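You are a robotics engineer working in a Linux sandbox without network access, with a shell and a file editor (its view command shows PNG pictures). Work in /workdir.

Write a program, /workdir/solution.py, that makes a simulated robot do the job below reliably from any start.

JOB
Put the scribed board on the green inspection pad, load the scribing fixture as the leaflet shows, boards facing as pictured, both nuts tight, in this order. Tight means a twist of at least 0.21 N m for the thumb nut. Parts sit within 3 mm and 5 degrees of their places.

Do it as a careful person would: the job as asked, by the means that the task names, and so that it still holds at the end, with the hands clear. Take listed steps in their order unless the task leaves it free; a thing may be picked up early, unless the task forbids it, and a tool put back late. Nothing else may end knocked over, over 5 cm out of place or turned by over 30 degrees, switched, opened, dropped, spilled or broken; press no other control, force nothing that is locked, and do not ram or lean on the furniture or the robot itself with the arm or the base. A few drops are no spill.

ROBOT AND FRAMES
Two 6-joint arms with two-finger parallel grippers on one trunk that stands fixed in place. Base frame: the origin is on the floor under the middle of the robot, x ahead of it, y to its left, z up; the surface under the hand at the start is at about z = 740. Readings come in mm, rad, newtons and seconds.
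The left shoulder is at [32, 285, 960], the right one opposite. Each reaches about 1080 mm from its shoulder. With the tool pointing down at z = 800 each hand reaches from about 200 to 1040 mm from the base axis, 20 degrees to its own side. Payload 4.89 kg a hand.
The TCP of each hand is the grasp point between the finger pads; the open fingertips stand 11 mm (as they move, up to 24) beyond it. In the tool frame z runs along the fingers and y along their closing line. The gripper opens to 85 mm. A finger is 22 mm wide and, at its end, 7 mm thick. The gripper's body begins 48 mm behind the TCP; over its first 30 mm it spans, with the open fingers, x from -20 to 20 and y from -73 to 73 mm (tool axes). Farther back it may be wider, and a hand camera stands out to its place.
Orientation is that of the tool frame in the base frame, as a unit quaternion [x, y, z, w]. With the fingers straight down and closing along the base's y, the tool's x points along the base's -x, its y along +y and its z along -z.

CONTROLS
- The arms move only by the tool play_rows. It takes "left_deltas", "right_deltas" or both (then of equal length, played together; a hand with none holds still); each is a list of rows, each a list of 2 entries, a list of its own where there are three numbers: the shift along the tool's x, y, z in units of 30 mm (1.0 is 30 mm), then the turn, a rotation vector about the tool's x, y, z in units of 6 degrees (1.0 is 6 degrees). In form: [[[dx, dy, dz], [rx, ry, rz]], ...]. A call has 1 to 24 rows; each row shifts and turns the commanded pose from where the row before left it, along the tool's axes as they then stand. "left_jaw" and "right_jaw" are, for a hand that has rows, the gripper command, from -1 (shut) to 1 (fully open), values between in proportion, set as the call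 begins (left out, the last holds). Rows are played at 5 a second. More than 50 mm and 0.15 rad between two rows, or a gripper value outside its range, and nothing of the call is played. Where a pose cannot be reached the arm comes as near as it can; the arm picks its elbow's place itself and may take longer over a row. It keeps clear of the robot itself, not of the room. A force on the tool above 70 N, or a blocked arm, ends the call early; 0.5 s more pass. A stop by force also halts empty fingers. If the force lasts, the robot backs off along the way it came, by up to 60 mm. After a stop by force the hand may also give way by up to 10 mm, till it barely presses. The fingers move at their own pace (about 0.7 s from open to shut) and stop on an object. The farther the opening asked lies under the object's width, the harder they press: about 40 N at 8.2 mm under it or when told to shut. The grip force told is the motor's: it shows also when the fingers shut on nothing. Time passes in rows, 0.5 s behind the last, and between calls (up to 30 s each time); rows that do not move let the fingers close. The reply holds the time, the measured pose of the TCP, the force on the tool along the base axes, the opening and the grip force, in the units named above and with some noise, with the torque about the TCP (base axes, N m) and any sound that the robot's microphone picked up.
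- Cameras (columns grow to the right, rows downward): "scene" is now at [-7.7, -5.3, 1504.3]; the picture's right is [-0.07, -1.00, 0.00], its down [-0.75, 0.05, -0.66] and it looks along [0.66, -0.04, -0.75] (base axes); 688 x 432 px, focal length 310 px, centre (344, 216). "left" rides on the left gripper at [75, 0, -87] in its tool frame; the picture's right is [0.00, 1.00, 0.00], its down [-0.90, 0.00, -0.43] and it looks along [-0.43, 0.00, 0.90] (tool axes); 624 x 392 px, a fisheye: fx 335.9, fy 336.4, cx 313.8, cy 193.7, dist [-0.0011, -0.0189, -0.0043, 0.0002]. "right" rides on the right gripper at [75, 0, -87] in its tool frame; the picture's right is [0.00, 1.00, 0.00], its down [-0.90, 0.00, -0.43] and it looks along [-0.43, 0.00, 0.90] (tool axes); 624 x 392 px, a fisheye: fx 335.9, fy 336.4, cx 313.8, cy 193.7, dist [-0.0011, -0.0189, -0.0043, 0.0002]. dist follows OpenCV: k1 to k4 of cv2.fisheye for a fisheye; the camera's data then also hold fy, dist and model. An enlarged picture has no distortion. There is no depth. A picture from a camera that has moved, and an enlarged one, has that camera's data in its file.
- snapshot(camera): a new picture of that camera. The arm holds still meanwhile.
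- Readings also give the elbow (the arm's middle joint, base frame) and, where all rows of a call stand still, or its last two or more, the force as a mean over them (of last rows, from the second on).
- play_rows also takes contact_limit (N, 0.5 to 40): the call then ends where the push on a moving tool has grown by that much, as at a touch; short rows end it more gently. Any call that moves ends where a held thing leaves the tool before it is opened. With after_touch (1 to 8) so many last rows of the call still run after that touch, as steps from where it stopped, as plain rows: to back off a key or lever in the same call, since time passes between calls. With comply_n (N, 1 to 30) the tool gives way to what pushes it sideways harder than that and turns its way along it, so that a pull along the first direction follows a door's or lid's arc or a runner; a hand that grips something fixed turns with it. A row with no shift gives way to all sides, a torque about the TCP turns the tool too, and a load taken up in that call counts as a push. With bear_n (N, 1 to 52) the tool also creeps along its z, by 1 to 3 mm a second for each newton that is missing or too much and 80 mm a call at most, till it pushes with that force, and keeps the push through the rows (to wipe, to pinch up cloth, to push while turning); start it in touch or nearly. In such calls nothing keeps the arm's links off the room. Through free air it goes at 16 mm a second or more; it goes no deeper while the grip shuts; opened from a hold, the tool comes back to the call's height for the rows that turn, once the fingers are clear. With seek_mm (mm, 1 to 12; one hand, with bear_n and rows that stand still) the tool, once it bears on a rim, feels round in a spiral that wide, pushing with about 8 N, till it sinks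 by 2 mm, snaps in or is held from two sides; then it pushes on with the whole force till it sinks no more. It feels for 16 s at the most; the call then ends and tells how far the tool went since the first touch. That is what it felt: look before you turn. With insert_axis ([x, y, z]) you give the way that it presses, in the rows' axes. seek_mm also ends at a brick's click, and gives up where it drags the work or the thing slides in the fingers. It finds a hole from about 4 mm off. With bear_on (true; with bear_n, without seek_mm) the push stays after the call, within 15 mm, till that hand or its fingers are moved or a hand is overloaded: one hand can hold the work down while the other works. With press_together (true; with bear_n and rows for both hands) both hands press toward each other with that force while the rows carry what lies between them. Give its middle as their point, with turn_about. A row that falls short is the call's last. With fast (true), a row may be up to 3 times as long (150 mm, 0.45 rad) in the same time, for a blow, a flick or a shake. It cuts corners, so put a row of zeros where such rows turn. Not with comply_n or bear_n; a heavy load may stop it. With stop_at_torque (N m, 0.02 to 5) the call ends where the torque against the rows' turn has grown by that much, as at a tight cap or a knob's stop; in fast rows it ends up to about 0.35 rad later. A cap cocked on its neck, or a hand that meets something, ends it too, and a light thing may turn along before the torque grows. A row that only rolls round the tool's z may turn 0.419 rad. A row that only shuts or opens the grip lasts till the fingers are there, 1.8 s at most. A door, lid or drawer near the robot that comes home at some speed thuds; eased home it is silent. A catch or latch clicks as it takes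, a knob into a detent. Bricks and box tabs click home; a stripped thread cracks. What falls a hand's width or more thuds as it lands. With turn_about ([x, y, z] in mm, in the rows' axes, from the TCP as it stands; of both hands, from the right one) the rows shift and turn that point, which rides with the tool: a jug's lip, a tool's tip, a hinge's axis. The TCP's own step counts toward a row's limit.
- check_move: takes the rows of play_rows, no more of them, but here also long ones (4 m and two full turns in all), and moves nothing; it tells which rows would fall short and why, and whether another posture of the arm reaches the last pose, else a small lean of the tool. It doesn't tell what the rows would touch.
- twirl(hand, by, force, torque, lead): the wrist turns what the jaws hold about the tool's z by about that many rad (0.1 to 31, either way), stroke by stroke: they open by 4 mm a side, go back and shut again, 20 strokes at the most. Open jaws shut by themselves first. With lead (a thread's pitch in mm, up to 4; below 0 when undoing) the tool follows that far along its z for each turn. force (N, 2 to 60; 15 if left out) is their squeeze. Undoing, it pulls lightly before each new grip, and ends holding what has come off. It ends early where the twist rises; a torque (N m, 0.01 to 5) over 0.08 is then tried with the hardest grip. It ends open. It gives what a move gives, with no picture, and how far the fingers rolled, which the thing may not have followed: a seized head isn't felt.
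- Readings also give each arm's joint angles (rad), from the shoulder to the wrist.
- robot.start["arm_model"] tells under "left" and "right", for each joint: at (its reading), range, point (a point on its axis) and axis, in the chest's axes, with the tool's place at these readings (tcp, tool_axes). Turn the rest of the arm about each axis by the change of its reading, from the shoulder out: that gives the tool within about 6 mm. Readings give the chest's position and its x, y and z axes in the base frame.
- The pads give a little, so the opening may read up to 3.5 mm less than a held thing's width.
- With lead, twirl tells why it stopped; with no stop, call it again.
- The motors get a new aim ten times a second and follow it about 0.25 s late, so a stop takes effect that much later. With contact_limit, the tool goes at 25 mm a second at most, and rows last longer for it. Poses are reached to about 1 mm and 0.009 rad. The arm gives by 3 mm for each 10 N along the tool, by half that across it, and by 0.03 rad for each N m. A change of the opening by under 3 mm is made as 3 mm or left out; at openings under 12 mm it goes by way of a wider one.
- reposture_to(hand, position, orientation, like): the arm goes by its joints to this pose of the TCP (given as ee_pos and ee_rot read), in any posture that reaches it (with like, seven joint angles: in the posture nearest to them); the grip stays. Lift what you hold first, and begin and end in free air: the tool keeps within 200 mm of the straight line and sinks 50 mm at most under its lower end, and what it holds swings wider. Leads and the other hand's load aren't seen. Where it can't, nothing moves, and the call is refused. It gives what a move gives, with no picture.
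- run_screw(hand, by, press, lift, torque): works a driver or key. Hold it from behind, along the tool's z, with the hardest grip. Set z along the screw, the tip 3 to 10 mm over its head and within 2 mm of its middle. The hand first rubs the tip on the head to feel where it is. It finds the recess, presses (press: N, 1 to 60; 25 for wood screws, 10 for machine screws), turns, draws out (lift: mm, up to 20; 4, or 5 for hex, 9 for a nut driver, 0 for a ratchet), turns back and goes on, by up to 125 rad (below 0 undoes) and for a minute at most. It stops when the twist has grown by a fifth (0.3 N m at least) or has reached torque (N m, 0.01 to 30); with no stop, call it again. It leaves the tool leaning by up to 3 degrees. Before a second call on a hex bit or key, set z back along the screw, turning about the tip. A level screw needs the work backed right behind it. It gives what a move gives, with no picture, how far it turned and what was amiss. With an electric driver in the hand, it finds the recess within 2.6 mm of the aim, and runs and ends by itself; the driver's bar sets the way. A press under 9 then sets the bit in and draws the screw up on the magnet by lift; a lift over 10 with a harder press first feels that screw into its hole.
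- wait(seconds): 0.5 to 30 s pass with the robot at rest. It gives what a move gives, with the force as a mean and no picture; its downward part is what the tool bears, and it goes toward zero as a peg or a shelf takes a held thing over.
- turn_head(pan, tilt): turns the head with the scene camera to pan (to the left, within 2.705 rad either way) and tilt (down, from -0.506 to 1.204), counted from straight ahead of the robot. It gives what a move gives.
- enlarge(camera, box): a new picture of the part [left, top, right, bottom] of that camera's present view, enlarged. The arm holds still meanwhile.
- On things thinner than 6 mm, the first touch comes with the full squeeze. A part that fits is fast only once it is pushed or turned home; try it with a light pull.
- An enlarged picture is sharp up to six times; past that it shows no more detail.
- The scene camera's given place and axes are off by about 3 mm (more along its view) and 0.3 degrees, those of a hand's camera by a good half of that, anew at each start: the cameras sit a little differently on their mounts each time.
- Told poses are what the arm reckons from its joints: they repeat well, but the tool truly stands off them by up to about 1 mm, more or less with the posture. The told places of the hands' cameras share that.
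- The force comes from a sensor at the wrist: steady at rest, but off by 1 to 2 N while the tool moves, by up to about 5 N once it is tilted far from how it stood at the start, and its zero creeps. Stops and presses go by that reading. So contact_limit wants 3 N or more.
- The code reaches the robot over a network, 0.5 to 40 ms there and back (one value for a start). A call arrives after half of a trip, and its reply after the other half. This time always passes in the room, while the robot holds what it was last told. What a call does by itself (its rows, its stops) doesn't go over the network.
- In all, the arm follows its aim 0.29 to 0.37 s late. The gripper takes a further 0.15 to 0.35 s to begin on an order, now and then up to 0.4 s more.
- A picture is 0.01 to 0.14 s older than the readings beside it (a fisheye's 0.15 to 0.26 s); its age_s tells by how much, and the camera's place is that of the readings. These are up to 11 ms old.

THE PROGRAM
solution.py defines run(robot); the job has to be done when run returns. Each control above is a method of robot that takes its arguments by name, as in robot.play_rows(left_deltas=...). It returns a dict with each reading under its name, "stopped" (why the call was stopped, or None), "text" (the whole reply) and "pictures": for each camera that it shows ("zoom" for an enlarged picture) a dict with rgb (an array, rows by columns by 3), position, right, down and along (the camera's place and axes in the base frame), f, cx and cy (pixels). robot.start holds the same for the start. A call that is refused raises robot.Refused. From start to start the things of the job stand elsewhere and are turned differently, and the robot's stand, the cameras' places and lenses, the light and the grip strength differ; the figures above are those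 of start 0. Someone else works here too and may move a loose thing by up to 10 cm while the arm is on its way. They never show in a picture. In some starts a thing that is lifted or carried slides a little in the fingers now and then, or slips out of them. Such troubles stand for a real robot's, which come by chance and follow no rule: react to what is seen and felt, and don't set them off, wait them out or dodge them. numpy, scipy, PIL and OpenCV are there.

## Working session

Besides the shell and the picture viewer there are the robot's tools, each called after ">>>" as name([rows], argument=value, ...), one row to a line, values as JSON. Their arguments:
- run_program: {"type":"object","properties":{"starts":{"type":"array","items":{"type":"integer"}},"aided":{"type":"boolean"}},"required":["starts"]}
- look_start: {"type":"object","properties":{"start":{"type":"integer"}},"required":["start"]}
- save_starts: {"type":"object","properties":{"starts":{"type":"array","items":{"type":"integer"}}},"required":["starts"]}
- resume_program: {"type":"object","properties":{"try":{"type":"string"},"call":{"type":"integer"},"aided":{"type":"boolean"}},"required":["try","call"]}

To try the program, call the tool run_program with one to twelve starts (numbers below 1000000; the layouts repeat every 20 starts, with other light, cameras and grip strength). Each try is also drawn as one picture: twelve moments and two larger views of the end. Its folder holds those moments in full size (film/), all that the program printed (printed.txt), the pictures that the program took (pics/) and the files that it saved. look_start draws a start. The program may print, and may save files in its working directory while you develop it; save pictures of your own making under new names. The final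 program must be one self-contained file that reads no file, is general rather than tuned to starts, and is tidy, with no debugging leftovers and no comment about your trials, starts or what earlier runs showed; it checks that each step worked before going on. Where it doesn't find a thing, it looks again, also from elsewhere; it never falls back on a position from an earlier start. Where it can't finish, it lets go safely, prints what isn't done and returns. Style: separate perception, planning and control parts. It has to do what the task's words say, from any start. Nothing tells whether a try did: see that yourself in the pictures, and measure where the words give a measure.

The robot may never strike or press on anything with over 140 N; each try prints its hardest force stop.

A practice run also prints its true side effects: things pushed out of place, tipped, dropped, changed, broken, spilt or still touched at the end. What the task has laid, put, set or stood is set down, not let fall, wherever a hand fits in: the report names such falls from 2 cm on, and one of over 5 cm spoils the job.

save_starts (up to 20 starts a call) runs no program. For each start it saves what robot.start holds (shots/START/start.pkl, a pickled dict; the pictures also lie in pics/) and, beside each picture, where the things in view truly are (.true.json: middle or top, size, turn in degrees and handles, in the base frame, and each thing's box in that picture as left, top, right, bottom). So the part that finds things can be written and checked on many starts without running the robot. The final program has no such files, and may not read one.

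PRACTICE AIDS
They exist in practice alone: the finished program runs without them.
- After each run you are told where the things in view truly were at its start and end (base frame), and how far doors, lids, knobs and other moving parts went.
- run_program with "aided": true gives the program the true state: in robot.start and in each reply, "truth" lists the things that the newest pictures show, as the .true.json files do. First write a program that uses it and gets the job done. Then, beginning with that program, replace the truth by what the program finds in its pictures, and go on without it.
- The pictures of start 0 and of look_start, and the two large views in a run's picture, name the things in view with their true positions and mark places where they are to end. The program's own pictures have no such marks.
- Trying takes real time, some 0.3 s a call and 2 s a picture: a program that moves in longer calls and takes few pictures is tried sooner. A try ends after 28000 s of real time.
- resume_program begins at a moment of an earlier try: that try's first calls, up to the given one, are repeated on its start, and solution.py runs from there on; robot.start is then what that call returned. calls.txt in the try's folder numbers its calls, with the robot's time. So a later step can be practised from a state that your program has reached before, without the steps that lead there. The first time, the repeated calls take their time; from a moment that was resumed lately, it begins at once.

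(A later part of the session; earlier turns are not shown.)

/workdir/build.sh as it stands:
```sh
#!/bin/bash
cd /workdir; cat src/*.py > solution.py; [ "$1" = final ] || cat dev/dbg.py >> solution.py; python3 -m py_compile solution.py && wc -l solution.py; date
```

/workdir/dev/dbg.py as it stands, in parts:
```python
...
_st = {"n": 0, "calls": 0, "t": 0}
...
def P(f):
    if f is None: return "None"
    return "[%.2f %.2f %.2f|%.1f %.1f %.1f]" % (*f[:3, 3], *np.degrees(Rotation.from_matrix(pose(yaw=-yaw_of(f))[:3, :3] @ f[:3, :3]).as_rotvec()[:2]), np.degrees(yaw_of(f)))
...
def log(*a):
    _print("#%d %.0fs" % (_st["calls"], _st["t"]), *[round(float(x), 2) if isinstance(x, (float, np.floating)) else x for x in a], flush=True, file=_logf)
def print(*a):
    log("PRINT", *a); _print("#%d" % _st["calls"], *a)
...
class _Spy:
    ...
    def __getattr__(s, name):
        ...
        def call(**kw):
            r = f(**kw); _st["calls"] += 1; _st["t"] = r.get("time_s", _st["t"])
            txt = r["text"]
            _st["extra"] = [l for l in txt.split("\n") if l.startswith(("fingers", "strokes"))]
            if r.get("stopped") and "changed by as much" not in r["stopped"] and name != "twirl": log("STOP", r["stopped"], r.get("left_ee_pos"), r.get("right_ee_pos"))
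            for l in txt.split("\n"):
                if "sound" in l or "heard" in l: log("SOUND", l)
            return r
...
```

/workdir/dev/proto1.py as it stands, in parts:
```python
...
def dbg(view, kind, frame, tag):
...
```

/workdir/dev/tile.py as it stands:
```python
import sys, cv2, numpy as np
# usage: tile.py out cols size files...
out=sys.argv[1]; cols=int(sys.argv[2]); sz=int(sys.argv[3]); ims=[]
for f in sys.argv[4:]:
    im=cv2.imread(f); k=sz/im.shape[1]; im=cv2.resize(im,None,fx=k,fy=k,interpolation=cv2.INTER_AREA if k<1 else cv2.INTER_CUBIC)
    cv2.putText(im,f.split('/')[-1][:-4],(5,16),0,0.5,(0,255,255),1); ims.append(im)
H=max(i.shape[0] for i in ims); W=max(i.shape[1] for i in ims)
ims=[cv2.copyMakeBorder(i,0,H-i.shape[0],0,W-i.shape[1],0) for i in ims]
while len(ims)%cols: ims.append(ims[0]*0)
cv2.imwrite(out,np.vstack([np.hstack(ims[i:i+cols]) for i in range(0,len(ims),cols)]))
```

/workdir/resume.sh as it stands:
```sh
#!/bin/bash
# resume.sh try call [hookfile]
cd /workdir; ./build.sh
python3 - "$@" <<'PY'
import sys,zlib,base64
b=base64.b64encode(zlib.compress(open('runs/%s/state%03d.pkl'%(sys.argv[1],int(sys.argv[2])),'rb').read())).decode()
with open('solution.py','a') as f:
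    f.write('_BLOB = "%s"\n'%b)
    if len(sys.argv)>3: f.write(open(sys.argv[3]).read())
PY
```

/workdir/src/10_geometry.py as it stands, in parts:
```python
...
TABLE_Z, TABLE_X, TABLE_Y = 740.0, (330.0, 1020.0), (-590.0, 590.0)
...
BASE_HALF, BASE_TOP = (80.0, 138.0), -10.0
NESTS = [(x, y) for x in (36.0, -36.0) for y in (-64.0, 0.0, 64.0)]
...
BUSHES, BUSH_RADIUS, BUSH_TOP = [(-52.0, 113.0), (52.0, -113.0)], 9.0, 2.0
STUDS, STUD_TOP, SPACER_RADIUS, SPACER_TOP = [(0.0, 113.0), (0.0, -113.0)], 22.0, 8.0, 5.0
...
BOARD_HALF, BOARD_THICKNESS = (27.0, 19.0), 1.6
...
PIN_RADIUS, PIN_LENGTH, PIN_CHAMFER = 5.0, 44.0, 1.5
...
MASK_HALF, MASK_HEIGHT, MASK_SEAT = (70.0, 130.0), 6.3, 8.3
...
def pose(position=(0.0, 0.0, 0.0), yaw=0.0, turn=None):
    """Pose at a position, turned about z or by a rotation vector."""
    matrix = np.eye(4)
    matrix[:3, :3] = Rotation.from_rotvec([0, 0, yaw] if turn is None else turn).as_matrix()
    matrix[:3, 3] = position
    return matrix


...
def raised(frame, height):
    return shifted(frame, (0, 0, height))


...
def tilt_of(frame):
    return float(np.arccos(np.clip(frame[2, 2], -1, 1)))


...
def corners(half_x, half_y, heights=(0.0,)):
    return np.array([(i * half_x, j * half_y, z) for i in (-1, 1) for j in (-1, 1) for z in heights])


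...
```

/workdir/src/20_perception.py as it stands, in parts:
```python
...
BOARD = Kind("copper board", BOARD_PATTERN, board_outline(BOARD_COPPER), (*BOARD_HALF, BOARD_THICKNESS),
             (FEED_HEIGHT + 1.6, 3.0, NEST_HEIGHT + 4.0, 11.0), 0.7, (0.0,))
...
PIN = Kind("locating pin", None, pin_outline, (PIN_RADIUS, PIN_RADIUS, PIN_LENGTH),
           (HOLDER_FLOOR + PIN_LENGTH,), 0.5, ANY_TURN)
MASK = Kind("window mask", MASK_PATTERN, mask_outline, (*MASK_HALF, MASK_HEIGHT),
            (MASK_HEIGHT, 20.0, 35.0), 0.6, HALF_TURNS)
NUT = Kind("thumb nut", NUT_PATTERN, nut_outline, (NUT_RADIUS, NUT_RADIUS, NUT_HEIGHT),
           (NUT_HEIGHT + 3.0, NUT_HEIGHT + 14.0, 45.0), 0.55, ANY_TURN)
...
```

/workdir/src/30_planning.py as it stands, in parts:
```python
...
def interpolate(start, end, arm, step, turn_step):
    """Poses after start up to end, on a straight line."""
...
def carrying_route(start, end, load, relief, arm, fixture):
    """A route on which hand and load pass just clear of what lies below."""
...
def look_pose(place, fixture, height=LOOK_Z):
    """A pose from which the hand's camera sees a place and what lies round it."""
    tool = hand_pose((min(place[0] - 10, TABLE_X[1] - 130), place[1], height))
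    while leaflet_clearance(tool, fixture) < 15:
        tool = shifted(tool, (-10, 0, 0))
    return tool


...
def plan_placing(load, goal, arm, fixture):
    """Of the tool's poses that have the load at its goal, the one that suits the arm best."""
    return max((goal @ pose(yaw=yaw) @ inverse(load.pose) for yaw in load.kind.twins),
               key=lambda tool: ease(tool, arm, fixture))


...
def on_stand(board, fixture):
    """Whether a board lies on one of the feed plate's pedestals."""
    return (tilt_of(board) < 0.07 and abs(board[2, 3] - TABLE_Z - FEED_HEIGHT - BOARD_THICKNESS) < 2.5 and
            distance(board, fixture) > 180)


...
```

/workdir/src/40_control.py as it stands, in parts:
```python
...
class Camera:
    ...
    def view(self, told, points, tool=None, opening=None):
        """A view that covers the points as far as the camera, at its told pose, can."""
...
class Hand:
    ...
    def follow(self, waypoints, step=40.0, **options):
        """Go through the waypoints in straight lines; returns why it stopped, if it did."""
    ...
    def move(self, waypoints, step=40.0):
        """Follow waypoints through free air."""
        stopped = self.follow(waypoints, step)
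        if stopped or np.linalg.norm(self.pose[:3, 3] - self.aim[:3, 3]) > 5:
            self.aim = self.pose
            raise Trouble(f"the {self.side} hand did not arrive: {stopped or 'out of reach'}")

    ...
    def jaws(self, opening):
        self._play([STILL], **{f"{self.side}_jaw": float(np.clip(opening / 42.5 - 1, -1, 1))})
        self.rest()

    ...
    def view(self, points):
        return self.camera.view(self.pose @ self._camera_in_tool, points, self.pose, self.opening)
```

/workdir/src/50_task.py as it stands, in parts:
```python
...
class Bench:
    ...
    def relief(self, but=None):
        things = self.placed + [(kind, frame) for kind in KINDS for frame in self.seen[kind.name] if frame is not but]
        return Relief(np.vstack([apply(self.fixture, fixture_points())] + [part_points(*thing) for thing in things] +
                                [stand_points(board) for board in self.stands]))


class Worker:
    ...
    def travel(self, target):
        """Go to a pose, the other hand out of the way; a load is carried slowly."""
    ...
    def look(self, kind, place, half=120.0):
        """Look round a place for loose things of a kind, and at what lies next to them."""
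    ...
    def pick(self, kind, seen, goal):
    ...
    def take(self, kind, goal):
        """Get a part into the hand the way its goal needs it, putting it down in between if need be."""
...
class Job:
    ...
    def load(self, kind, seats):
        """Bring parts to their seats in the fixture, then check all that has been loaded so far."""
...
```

```bash
cd /workdir && grep -v checkpoint runs/016_start16/log.txt | grep -n "nut" | cut -c1-250 | sed -n '1,6p;26,34p'; echo; sed -n '1,30p' runs/016_start5/log.txt | grep -v checkpoint | cut -c1-250; ls runs/016_start16 | grep "nut.jpg" | sed -n '1,4p;20,26p'
```

```text
1:#7 5s survey [717.00 27.00 764.00|0.0 0.0 0.0] {'board0': [682.0, 27.0], 'board1': [602.0, 251.0], 'board2': [674.0, 252.0], 'board3': [674.0, 316.0], 'board4': [674.0, 380.0], 'board5': [601.0, 380.0], 'board6': [575.0, 252.0], 'board7': [574.0, 3
9:#58 80s recognise nut [696.  29.] [] [0.47, 0.35, 0.2, 0.45, 0.13, 0.15]
124:#396 516s measure nut None rel None [0.0, 0.0] tool None open 40.2
125:#396 516s measure nut None rel None [0.0, 0.0] tool None open 40.2
126:#396 516s measure nut None rel None [0.0, 0.0] tool None open 40.2
127:#402 524s recognise nut [ 577. -342.] ['[580.94 -340.43 753.64|1.2 -2.3 -0.9]'] [0.84, 0.57, 0.15]
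156:#453 771s recognise nut [622. -86.] ['[622.42 -82.97 756.39|2.9 -14.2 0.0]'] [0.43, 0.44, 0.17, 0.62, 0.32, 0.18]
157:#453 771s grasp thumb nut [622.42 -82.97 756.39|2.9 -14.2 0.0] -> [617.62 -83.95 775.38|2.9 -14.2 0.0] dz 18.99 [27.6, 39.6, 0.0] ov -0.0 cpu 0.25
158:#457 776s measure nut None rel None [0.23, 0.53] tool None open 39.9
159:#457 776s PRINT Trying again: the thumb nut is no longer where it was
160:#463 783s measure nut None rel None [0.0, 0.0] tool None open 50.8
161:#463 783s measure nut None rel None [0.0, 0.0] tool None open 50.8
162:#463 783s measure nut None rel None [0.0, 0.0] tool None open 50.8
163:#469 789s recognise nut [622. -83.] ['[622.64 -82.81 756.16|2.1 -13.8 -0.0]'] [0.45, 0.45, 0.16, 0.63, 0.33, 0.19]
164:#469 789s grasp thumb nut [622.64 -82.81 756.16|2.1 -13.8 -0.0] -> [617.95 -83.53 775.19|-2.1 13.8 180.0] dz 19.03 [27.6, 39.6, 0.0] ov -0.0 cpu 0.33

#7 6s survey [665.00 -22.00 764.00|0.0 0.0 0.0] {'board0': [629.0, -22.0], 'board1': [618.0, 361.0], 'board2': [620.0, 234.0], 'board3': [619.0, 298.0], 'board4': [548.0, 233.0], 'board5': [546.0, 361.0], 'board6': [521.0, 234.0], 'board7': [519.0, 3
#21 28s calib [15, 15, 15, 14, 15, 15] [0.39 0.47 -0.49|0.1 -0.1 0.0] [665.47 -19.42 764.00|-0.1 0.0 -0.1] 0.11
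#25 36s feel True [-0.38  0.14  6.32] [0.  0.6 1.4]
#27 38s calib [15, 15, 15, 14, 15, 15] [0.45 0.59 -0.72|0.1 -0.2 0.0] [665.47 -19.42 764.26|-0.1 0.0 -0.1] 0.11
#42 60s calib [15, 15, 15, 15, 15, 15] [0.08 -1.83 0.69|0.1 0.1 -0.1] [663.59 -19.23 764.26|0.1 0.1 0.1] 0.07
#46 68s feel True [0.09 0.43 5.16] [ 0.3 -0.2  1.2]
#48 70s calib [15, 15, 15, 15, 15, 15] [-0.02 -2.07 1.33|0.1 0.1 -0.1] [663.60 -19.24 763.56|0.1 0.1 0.1] 0.07
#54 76s recognise pad [515. -22.] ['[513.81 -19.22 741.71|0.0 -0.0 0.6]'] [0.73]
#58 80s recognise nut [644. -19.] ['[645.04 -141.99 766.11|0.0 -1.3 -0.1]'] [0.89, 0.9, 0.3]
#58 80s grasp thumb nut [645.04 -141.99 766.11|0.0 0.0 -0.1] -> [645.04 -141.99 779.73|0.0 0.0 29.9] dz 13.62 [27.6, 39.6, 0.0] ov -0.0 cpu 0.09
#62 84s measure nut [644.70 -139.98 767.78|0.7 -0.8 -0.2] rel [-0.34 2.00 1.67|0.7 -0.8 -0.0] [0.49, 0.88] tool [0.50 2.04 -34.22|0.7 -0.8 -30.3] open 39.9
#65 89s feel False [-0.2  -0.22 -0.3 ] [0.  0.2 0.4]
#72 104s feel True [ 0.08 -0.31 11.08] [ 0.  -0.1  0.7]
#81 115s recognise nut [644. -19.] [] []
#88 126s recognise pad [514. -19.] ['[515.58 -20.08 741.83|-0.0 -0.0 -0.1]'] [1.0]
#90 128s measure board None rel None [0.0, 0.0] tool None open 85.0
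#94 131s recognise board [629. -22.] ['[629.39 -19.56 765.74|-0.2 0.1 -0.2]'] [1.0]
#94 131s grasp scribed board [629.39 -19.56 769.33|0.0 0.0 -0.2] -> [629.39 -19.56 785.99|0.0 0.0 -0.2] dz 16.65 [38.0, 50.0, 0.0] ov -0.0 cpu 0.05
#98 135s measure board None rel None [0.58, 0.58] tool None open 50.4
#98 135s PRINT Trying again: the scribed board is no longer where it was
#104 143s measure board None rel None [0.0, 0.0] tool None open 61.2
#110 148s recognise board [629. -20.] ['[630.21 -19.77 763.75|-0.2 -0.7 -0.2]'] [1.0]
#110 148s grasp scribed board [630.21 -19.77 763.75|0.0 0.0 -0.2] -> [630.21 -19.77 780.40|0.0 0.0 179.8] dz 16.65 [38.0, 50.0, 0.0] ov -0.0 cpu 0.07
#115 158s measure board [629.09 -19.78 765.70|0.1 -0.0 -0.1] rel [-1.12 -0.01 1.95|0.1 -0.0 0.1] [1.0] tool [1.41 0.21 -33.10|-0.2 -0.0 -179.9] open 50.4
#117 161s feel False [0.71 0.08 0.65] [0.1 0.1 0.4]
d058_r0_nut.jpg
d058_r1_nut.jpg
d396_m_nut.jpg
d402_r0_nut.jpg
d469_r1_nut.jpg
d474_m_nut.jpg
d481_m_nut.jpg
d487_r0_nut.jpg
d487_r1_nut.jpg
d491_m_nut.jpg
d497_m_nut.jpg
```

```bash
cd /workdir && python3 dev/tile.py out/t.jpg 4 420 runs/016_start16/d{058_r0,469_r0,469_r1,457_m,474_m,491_m}_nut.jpg runs/016_start5/d{062,058_r0}*_nut.jpg
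```

```text
(no output)
```

View /workdir/out/t.jpg

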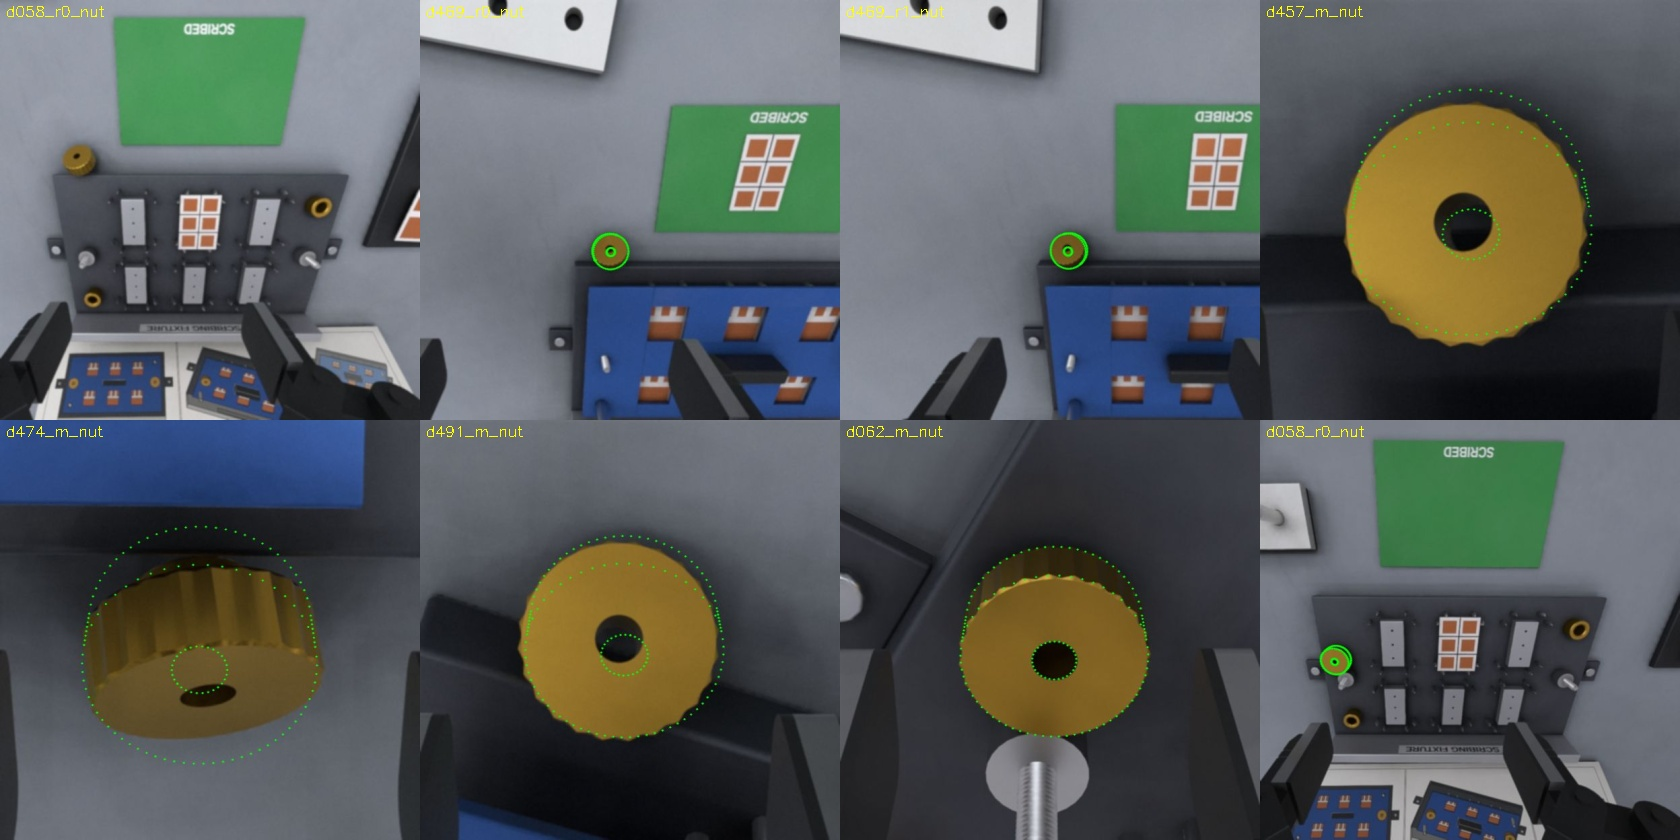

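```bash
cd /workdir && cat >> dev/dbg.py <<'E'
def _dump(name, views, **extra):
    pickle.dump(dict(views=[dict(lens=v.lens, pose=v.pose, tool=v.tool, opening=v.opening, gains=v.rgb.mean((0, 1)) / v.lens["rgb"].mean((0, 1))) for v in views], **extra), open("s%03d_%s.pkl" % (_st["calls"], name), "wb"))
def _drop(w, target, fraction):
    h = w.hand
    way = [h.aim] + carrying_route(h.aim, target, h.load, w.bench.relief(), h.arm, w.fixture)[:-1]
    poses = [p for a, b in zip(way[1:], way[2:]) if not np.allclose(a, b) for p in interpolate(a, b, h.arm, 20.0, 0.14)]
    k = int(fraction * len(poses))
    h.move([way[1]] + poses[:max(k - 2, 0)], 20.1)
    h.follow(poses[max(k - 2, 0):k + 1], 20.1, **{h.side + "_jaw": (h.opening + 3.5) / 42.5 - 1})
    log("DROPPED", P(h.pose @ h.load.pose))
def _sample(w, kind, name):
    h = w.hand; guess = h.pose[:3, 3].copy(); h.load = None
    h.jaws(85); guess[2] = TABLE_Z + 20
    wide, near = [], []
    for y in (-40, 40):
        w.travel(look_pose(guess + (0, y, 0), w.fixture)); wide.append(h.view(guess + corners(140, 140)))
        truth = [t for t in _st["truth"] or [] if kind.name.split()[-1] in str(t.get("name", t)) and "holder" not in str(t)]
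    log("truth", truth)
    cs = [np.array(t["middle"]) for t in truth if "middle" in t and all(np.linalg.norm(np.array(t["middle"]) - o) > 2 for o in _st.setdefault("old", []) + [f[:3, 3] - (0, 0, k.size[2] / 2) for k, f in w.bench.placed])]
    c = min(cs, key=lambda c: np.linalg.norm(c - guess)) if cs else guess
    _st["old"].append(c)
    for y in (40, -40):
        w.travel(look_pose(c + (0, y, 0), w.fixture, TABLE_Z + 125)); near.append(h.view(c + corners(45, 45)))
    _dump(name, wide + near, guess=guess, truth=c, fixture=w.fixture, placed=[(k.name, f) for k, f in w.bench.placed], seen=w.bench.seen)
    cv2.imwrite("s%03d_%s.jpg" % (_st["calls"], name), np.clip(near[0].rgb, 0, 255).astype(np.uint8)[..., ::-1])
    return c
E
python3 - <<'E'
p='/workdir/dev/dbg.py'; s=open(p).read()
s=s.replace('''            txt = r["text"]
''','''            txt = r["text"]; _st["truth"] = r.get("truth")
''')
open(p,'w').write(s)
E
grep -A1 checkpoint runs/016_start14/log.txt | grep -v "^--" | cut -c1-60 | paste - - | cut -c1-100; python3 -c "
import json;print(json.load(open('shots/0/pics/000_scene.true.json')).__repr__()[:700])"
```

```text
#48 68s checkpoint	#54 74s recognise pad [513. -16.] ['[513.82 -19.94 741.87|0.
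#80 109s checkpoint	#87 120s recognise pad [514. -20.] ['[515.42 -21.24 741.80|-
#89 122s checkpoint	#93 125s recognise board [626. -16.] ['[629.34 -20.65 765.25
#115 149s checkpoint	#121 155s recognise pad [515. -21.] ['[514.52 -21.03 741.82|
#123 157s checkpoint	#127 161s recognise board [610. 377.] ['[612.37 374.98 758.2
#151 194s checkpoint	#158 204s recognise board [626. 312.] ['[625.07 312.10 759.1
#178 231s checkpoint	#184 237s recognise board [638. 249.] ['[708.85 264.10 758.3
#207 271s checkpoint	#213 277s recognise board [709. 264.] ['[695.16 326.70 760.1
#236 308s checkpoint	#242 315s recognise board [695. 327.] ['[681.99 389.27 761.0
#267 348s checkpoint	#274 358s recognise board [682. 389.] ['[682.29 389.32 759.9
#308 396s checkpoint	#313 403s recognise holder [ 454. -200.] ['[455.92 -204.66 7
#335 435s checkpoint	#341 441s recognise holder [ 462. -133.] ['[455.39 -205.09 7
#380 487s checkpoint	#384 491s recognise mask [ 749. -397.] ['[753.81 -405.25 745
#412 536s checkpoint	#418 542s recognise nut [ 581. -240.] ['[579.36 -240.30 755.
#456 776s checkpoint	#462 783s recognise nut [ 450. -342.] ['[456.13 -351.54 752.
#509 1040s checkpoint	#516 1051s recognise pad [515. -21.] ['[515.07 -20.60 741.80
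{'time_s': 0.0, 'things': [{'name': 'scribed board', 'centre': [629.0, -20.0, 765.0], 'size': [38.0, 54.0, 2.0], 'yaw': -90.0, 'tilt': 0, 'foot_top_z': [764.0, 766.0], 'box': [329, 213, 342, 226]}, {'name': 'green inspection pad', 'top': [515.0, -20.0, 742.0], 'size': [150.0, 90.0], 'yaw': 90.0}, {'name': 'small copper board', 'centre': [677.0, 386.0, 759.0], 'size': [38.0, 54.0, 2.0], 'yaw': -113.0, 'tilt': 0, 'foot_top_z': [758.0, 760.0], 'box': [197, 209, 217, 224]}, {'name': 'small copper board', 'centre': [650.0, 328.0, 759.0], 'size': [38.0, 54.0, 2.0], 'yaw': 63.0, 'tilt': 0, 'foot_top_z': [758.0, 760.0], 'box': [214, 214, 234, 229]}, {'name': 'small copper board', 'centre': [623.0, 2
```

```bash
cd /workdir && sed -i 's/np.array(t\["middle"\]) for t in truth if "middle" in t and all(np.linalg.norm(np.array(t\["middle"\])/np.array(t["centre"]) for t in truth if "centre" in t and all(np.linalg.norm(np.array(t["centre"])/; s/log("truth", truth)/log("truth", [(t.get("centre"), t.get("tilt"), t.get("yaw")) for t in truth])/' dev/dbg.py
cat > hooks/droppin.py <<'E'
def _HOOK(job):
    w = job.right; h = w.hand
    def step():
        for f in FR:
            goal = w.fixture @ pose((*BUSHES[0], BASE_TOP + PIN_LENGTH))
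            w.take(PIN, goal)
            _drop(w, raised(plan_placing(h.load, goal, h.arm, w.fixture), 24), f)
            _sample(w, PIN, "pin")
        for f in FR:
            goal = w.fixture @ pose((*STUDS[0], 31))
            w.take(NUT, goal)
            _drop(w, raised(plan_placing(h.load, goal, h.arm, w.fixture), 20), f)
            _sample(w, NUT, "nut")
    job.steps = [("x", step)]
E
(cat hooks/droppin.py; echo "FR=(0.3,0.75)") > hooks/h.py; ./resume.sh 016_start14 308 hooks/h.py
```

```text
1798 solution.py
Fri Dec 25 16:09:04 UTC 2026
```

>>> resume_program(try="016_start14", call=308, aided=true)

```text
start 14: the program ran to its end; ended at 518 s after 109 calls; force stops 0; side effects: none; picture: runs/017_start14/film.png
truly, at the start (base frame, mm): scribed board middle [629.0, -20.0, 765.0], turned -90.0 degrees; green inspection pad top [515.0, -20.0, 742.0], turned 90.0 degrees; small copper board middle [682.0, 390.0, 759.0], turned -76.0 degrees; small copper board middle [695.0, 327.0, 759.0], turned 100.0 degrees; small copper board middle [708.0, 265.0, 759.0], turned -81.0 degrees; small copper board middle [612.0, 375.0, 759.0], turned 105.0 degrees; small copper board middle [625.0, 313.0, 759.0], turned -77.0 degrees; small copper board middle [638.0, 250.0, 759.0], turned 99.0 degrees; window mask middle [755.0, -405.0, 755.0], turned 135.0 degrees; locating pin middle [462.0, -133.0, 766.0], turned 86.0 degrees; locating pin middle [459.0, -178.0, 766.0], turned 86.0 degrees; thumb nut middle [456.0, -351.0, 747.0], turned 75.0 degrees; thumb nut middle [692.0, -157.0, 761.0], turned 44.0 degrees; pin holder middle [457.0, -205.0, 748.0], turned -94.0 degrees; feed plate middle [660.0, 320.0, 749.0], turned -78.0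 degrees
truly, at the end (base frame, mm): scribed board middle [515.0, -21.0, 743.0], turned -89.0 degrees; green inspection pad top [515.0, -20.0, 742.0], turned 90.0 degrees; small copper board middle [629.0, 44.0, 765.0], turned -90.0 degrees; small copper board middle [629.0, -20.0, 765.0], turned -90.0 degrees; small copper board middle [629.0, -84.0, 765.0], turned -90.0 degrees; small copper board middle [701.0, -84.0, 765.0], turned -90.0 degrees; small copper board middle [701.0, -20.0, 765.0], turned -90.0 degrees; small copper board middle [701.0, 44.0, 765.0], turned -90.0 degrees; window mask middle [755.0, -405.0, 755.0], turned 135.0 degrees; locating pin middle [573.0, 18.0, 754.0], turned 76.0 degrees; locating pin middle [510.0, -135.0, 745.0], turned 86.0 degrees; thumb nut middle [557.0, -59.0, 749.0], turned 97.0 degrees; thumb nut middle [597.0, -192.0, 753.0], turned 3.0 degrees; feed plate middle [660.0, 320.0, 749.0], turned -78.0 degrees; pin holder middle [456.0, -205.0, 748.0], turned -94.0 degrees
```

```bash
cd /workdir && grep "DROP\|truth\|STOP\|SOUND" runs/017_start14/log.txt | cut -c1-250; python3 dev/tile.py out/t.jpg 4 420 runs/017_start14/s*_{pin,nut}.jpg
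```

```text
#325 420s DROPPED [506.52 -93.77 838.51|-0.0 0.1 0.1]
#331 426s truth [([462.0, -133.0, 766.0], 0, 86.0), ([510.0, -135.0, 745.0], 90, 86.0)]
#351 448s DROPPED [579.26 45.10 821.63|-0.0 0.0 0.1]
#357 454s truth [([573.0, 18.0, 754.0], 67, 76.0), ([510.0, -135.0, 745.0], 90, 86.0)]
#380 478s DROPPED [608.94 -129.55 810.38|-0.1 -0.3 0.7]
#386 483s truth [([456.0, -351.0, 747.0], 0, 75.0), ([597.0, -192.0, 753.0], 90, 3.0)]
#406 507s DROPPED [614.05 -14.02 814.23|0.2 0.1 -0.3]
#412 512s truth [([557.0, -59.0, 749.0], 180, 97.0), ([597.0, -192.0, 753.0], 90, 3.0)]
```

View /workdir/out/t.jpg

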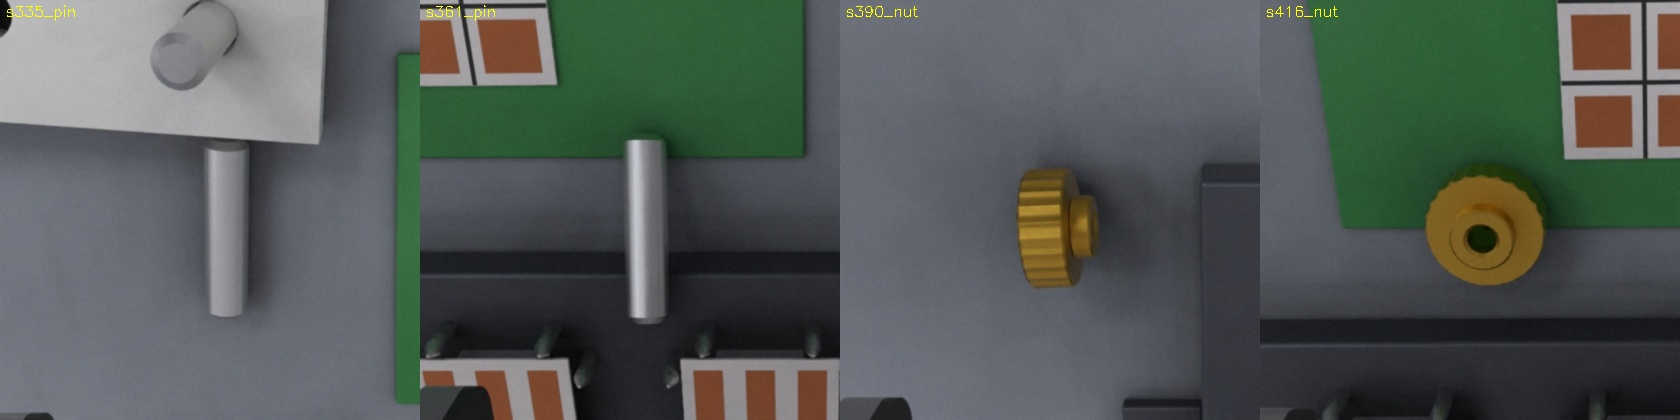

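```bash
cd /workdir && for r in 016_start5 016_start16; do echo $r; grep -A1 checkpoint runs/$r/log.txt | grep -v "^--" | cut -c1-40 | paste - - | awk '{printf "%s:%s%s ", $1,$6,$7}'; echo; done
cat > hooks/h.py <<'E'
def _HOOK(job):
    w = job.right; h = w.hand
    def step():
        for b, f in ((0, 0.9), (1, 0.85)):
            goal = w.fixture @ pose((*BUSHES[b], BASE_TOP + PIN_LENGTH))
            w.take(PIN, goal)
            _drop(w, raised(plan_placing(h.load, goal, h.arm, w.fixture), 24), f)
            _sample(w, PIN, "pin")
        for f in (0.35, 0.92):
            goal = w.fixture @ pose((*STUDS[0], 31))
            w.take(NUT, goal)
            _drop(w, raised(plan_placing(h.load, goal, h.arm, w.fixture), 20), f)
            _sample(w, NUT, "nut")
        goal = w.fixture @ pose((0, 0, MASK_SEAT))
        w.take(MASK, goal)
        _drop(w, raised(plan_placing(h.load, goal, h.arm, w.fixture), 40), 0.7)
        _sample(w, MASK, "mask")
    job.steps = [("x", step)]
E
```

```text
016_start5
#48:recognisepad #81:recognisepad #90:recogniseboard #98:measureboard #104:recogniseboard #132:recognisepad #140:recogniseboard #167:recogniseboard #196:recogniseboard #224:recogniseboard #252:recogniseboard #279:recogniseboard #320:recogniseholder #347:recogniseholder #391:recognisemask #426:recognisenut #469:recognisenut #523:recognisepad 
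016_start16
#48:recognisepad #58:recognisepad #67:recogniseboard #93:recognisepad #101:recogniseboard #127:recogniseboard #155:recogniseboard #187:recogniseboard #217:recogniseboard #245:recogniseboard #283:recogniseholder #315:recogniseholder #361:recognisemask #396:recognisenut #441:survey[715.82 #457:measurenut #463:recognisenut #474:measurenut #481:recognisenut #491:measurenut #497:recognisenut #507:measurenut #513:recognisenut #524:measurenut #531:recognisenut #541:measurenut #547:recognisenut #558:measurenut #565:recognisenut 
```

```bash
cd /workdir && ./resume.sh 016_start5 320 hooks/h.py
```

```text
1798 solution.py
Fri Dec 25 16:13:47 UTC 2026
```

>>> resume_program(try="016_start5", call=320, aided=true)

```text
start 5: the program ran to its end; ended at 592 s after 136 calls; force stops 0; side effects: none; picture: runs/018_start5/film.png
truly, at the start (base frame, mm): scribed board middle [629.0, -20.0, 765.0], turned -90.0 degrees; green inspection pad top [515.0, -20.0, 742.0], turned 90.0 degrees; small copper board middle [619.0, 363.0, 759.0], turned -87.0 degrees; small copper board middle [620.0, 299.0, 759.0], turned 89.0 degrees; small copper board middle [620.0, 235.0, 759.0], turned -92.0 degrees; small copper board middle [547.0, 363.0, 759.0], turned 94.0 degrees; small copper board middle [548.0, 299.0, 759.0], turned -88.0 degrees; small copper board middle [548.0, 235.0, 759.0], turned 88.0 degrees; window mask middle [759.0, -395.0, 755.0], turned -43.0 degrees; locating pin middle [524.0, -175.0, 766.0], turned 91.0 degrees; locating pin middle [525.0, -220.0, 766.0], turned 91.0 degrees; thumb nut middle [645.0, -141.0, 761.0], turned 116.0 degrees; thumb nut middle [460.0, -211.0, 747.0], turned -58.0 degrees; feed plate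 middle [584.0, 299.0, 749.0], turned -89.0 degrees; pin holder middle [525.0, -247.0, 748.0], turned -89.0 degrees; leaflet middle [897.0, -23.0, 873.0], turned -89.0 degrees
truly, at the end (base frame, mm): scribed board middle [515.0, -21.0, 743.0], turned 91.0 degrees; green inspection pad top [515.0, -20.0, 742.0], turned 90.0 degrees; small copper board middle [629.0, 44.0, 765.0], turned -90.0 degrees; small copper board middle [701.0, -20.0, 765.0], turned -90.0 degrees; small copper board middle [629.0, -84.0, 765.0], turned -90.0 degrees; small copper board middle [629.0, -20.0, 765.0], turned -90.0 degrees; small copper board middle [701.0, -84.0, 765.0], turned -90.0 degrees; small copper board middle [701.0, 44.0, 765.0], turned -90.0 degrees; window mask middle [655.0, -187.0, 786.0], turned -69.0 degrees; locating pin middle [627.0, -192.0, 745.0], turned 87.0 degrees; locating pin middle [587.0, -5.0, 759.0], turned 170.0 degrees; thumb nut middle [632.0, 45.0, 779.0], turned -28.0 degrees; thumb nut middle [517.0, -130.0, 747.0], turned -104.0 degrees; feed plate middle [584.0, 299.0, 749.0], turned -89.0 degrees; pin holder middle [525.0, -248.0, 748.0], turned -89.0 degrees
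```

```bash
cd /workdir && cat > hooks/h.py <<'E'
def _HOOK(job):
    w = job.left; h = w.hand
    def step():
        for n, f in ((0, 0.95), (1, 0.8), (3, 0.75), (5, 0.55), (2, 0.2), (4, 0.4)):
            goal = w.fixture @ pose((*NESTS[n], BOARD_THICKNESS))
            place = [b for b in w.bench.seen[BOARD.name] if b[1, 3] > 220][0]
            found = [b for b in w.look(BOARD, place[:3, 3]) if on_stand(b, w.fixture) or abs(b[2, 3] - 760) < 5 and tilt_of(b) < .08]
            w.pick(BOARD, found[0], goal)
            _drop(w, raised(plan_placing(h.load, goal, h.arm, w.fixture), 15), f)
            _sample(w, BOARD, "board")
    job.steps = [("x", step)]
E
./resume.sh 016_start16 101 hooks/h.py
```

```text
1798 solution.py
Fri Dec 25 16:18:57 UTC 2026
```

>>> resume_program(try="016_start16", call=101, aided=true)

```text
start 16: the program ran to its end; ended at 316 s after 157 calls; force stops 0; side effects: none; picture: runs/019_start16/film.png
truly, at the start (base frame, mm): scribed board middle [679.0, 30.0, 765.0], turned -90.0 degrees; green inspection pad top [565.0, 30.0, 742.0], turned 90.0 degrees; small copper board middle [672.0, 382.0, 759.0], turned -88.0 degrees; small copper board middle [672.0, 318.0, 759.0], turned 88.0 degrees; small copper board middle [672.0, 254.0, 759.0], turned -93.0 degrees; small copper board middle [600.0, 381.0, 759.0], turned 93.0 degrees; small copper board middle [600.0, 317.0, 759.0], turned -89.0 degrees; small copper board middle [600.0, 253.0, 759.0], turned 87.0 degrees; window mask middle [791.0, -375.0, 755.0], turned 20.0 degrees; locating pin middle [476.0, -115.0, 766.0], turned 81.0 degrees; locating pin middle [469.0, -159.0, 766.0], turned 81.0 degrees; thumb nut middle [580.0, -340.0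, 747.0], turned -106.0 degrees; thumb nut middle [624.0, -82.0, 752.0], turned -52.0 degrees; pin holder middle [465.0, -186.0, 748.0], turned -99.0 degrees; feed plate middle [636.0, 317.0, 749.0], turned -90.0 degrees
truly, at the end (base frame, mm): scribed board middle [565.0, 29.0, 743.0], turned -90.0 degrees; green inspection pad top [565.0, 30.0, 742.0], turned 90.0 degrees; small copper board middle [674.0, 276.0, 755.0], turned -93.0 degrees; small copper board middle [674.0, 211.0, 747.0], turned 9.0 degrees; small copper board middle [675.0, 65.0, 770.0], turned -97.0 degrees; small copper board middle [619.0, 345.0, 757.0], turned 74.0 degrees; small copper board middle [739.0, -6.0, 768.0], turned -86.0 degrees; small copper board middle [713.0, 87.0, 769.0], turned -44.0 degrees; window mask middle [791.0, -375.0, 755.0], turned 20.0 degrees; locating pin middle [476.0, -115.0, 766.0], turned 81.0 degrees; locating pin middle [469.0, -159.0, 766.0], turned 81.0 degrees; thumb nut middle [580.0, -340.0, 747.0], turned -106.0 degrees; thumb nut middle [624.0, -82.0, 752.0], turned -52.0 degrees; feed plate middle [636.0, 317.0, 749.0], turned -90.0 degrees; pin holder middle [465.0, -186.0, 748.0], turned -99.0 degrees; red board pack middle [625.0, -720.0, 750.0], turned -94.0 degrees
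```

```bash
cd /workdir && grep -h "DROP\|truth\|STOP\|SOUND" runs/01[89]_*/log.txt | cut -c1-200; python3 dev/tile.py out/t.jpg 6 300 runs/01[89]_*/s[0-9]*.jpg
```

```text
#339 457s DROPPED [606.18 75.46 838.88|-0.2 0.1 0.1]
#345 463s truth [([524.0, -175.0, 766.0], 0, 91.0), ([587.0, -5.0, 759.0], 90, 170.0)]
#365 486s DROPPED [696.25 -135.88 837.50|-0.0 0.1 0.1]
#371 492s truth [([627.0, -192.0, 745.0], 90, 87.0), ([587.0, -5.0, 759.0], 90, 170.0)]
#392 515s DROPPED [534.88 -98.42 809.70|0.2 -0.4 0.5]
#398 521s truth [([580.0, -441.0, 747.0], 0, 86.0), ([517.0, -130.0, 747.0], 0, -104.0)]
#419 548s DROPPED [658.28 54.51 813.63|0.2 0.1 -0.1]
#425 553s truth [([632.0, 45.0, 779.0], 90, -28.0), ([517.0, -130.0, 747.0], 0, -104.0)]
#445 580s DROPPED [653.33 -137.73 808.25|0.1 0.2 14.9]
#451 587s truth [([655.0, -187.0, 786.0], 22, -69.0)]
#116 151s DROPPED [750.76 -35.08 794.27|-0.0 0.3 0.3]
#122 156s truth [([565.0, 29.0, 743.0], 0, -90.0), ([672.0, 382.0, 759.0], 0, -88.0), ([672.0, 318.0, 759.0], 0, 88.0), ([672.0, 254.0, 759.0], 0, -93.0), ([600.0, 381.0, 759.0], 0, 93.0), ([739.0, -6
#141 181s DROPPED [724.70 68.11 800.51|0.1 0.6 31.1]
#147 190s truth [([565.0, 29.0, 743.0], 0, -90.0), ([672.0, 382.0, 759.0], 0, -88.0), ([672.0, 318.0, 759.0], 0, 88.0), ([672.0, 254.0, 759.0], 0, -93.0), ([600.0, 381.0, 759.0], 0, 93.0), ([739.0, -6
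#169 216s DROPPED [677.70 22.22 794.91|0.0 -0.2 -0.5]
#175 221s truth [([565.0, 29.0, 743.0], 0, -90.0), ([672.0, 382.0, 759.0], 0, -88.0), ([672.0, 318.0, 759.0], 0, 88.0), ([675.0, 65.0, 770.0], 2, -97.0), ([600.0, 381.0, 759.0], 0, 93.0), ([739.0, -6.
#195 247s DROPPED [677.01 190.48 804.18|0.2 -0.2 77.6]
#201 254s truth [([565.0, 29.0, 743.0], 0, -90.0), ([672.0, 382.0, 759.0], 0, -88.0), ([674.0, 211.0, 747.0], 13, 9.0), ([675.0, 65.0, 770.0], 2, -97.0), ([600.0, 381.0, 759.0], 0, 93.0), ([739.0, -6.
#222 278s DROPPED [633.20 317.72 801.01|0.1 0.2 143.2]
#228 283s truth [([565.0, 29.0, 743.0], 0, -90.0), ([672.0, 382.0, 759.0], 0, -88.0), ([674.0, 211.0, 747.0], 13, 9.0), ([675.0, 65.0, 770.0], 2, -97.0), ([619.0, 345.0, 757.0], 15, 73.0), ([739.0, -6
#247 304s DROPPED [674.65 224.43 795.72|-0.2 0.1 1.3]
#253 310s truth [([565.0, 29.0, 743.0], 0, -90.0), ([674.0, 276.0, 755.0], 18, -93.0), ([674.0, 211.0, 747.0], 13, 9.0), ([675.0, 65.0, 770.0], 2, -97.0), ([619.0, 345.0, 757.0], 15, 74.0), ([739.0, -
```

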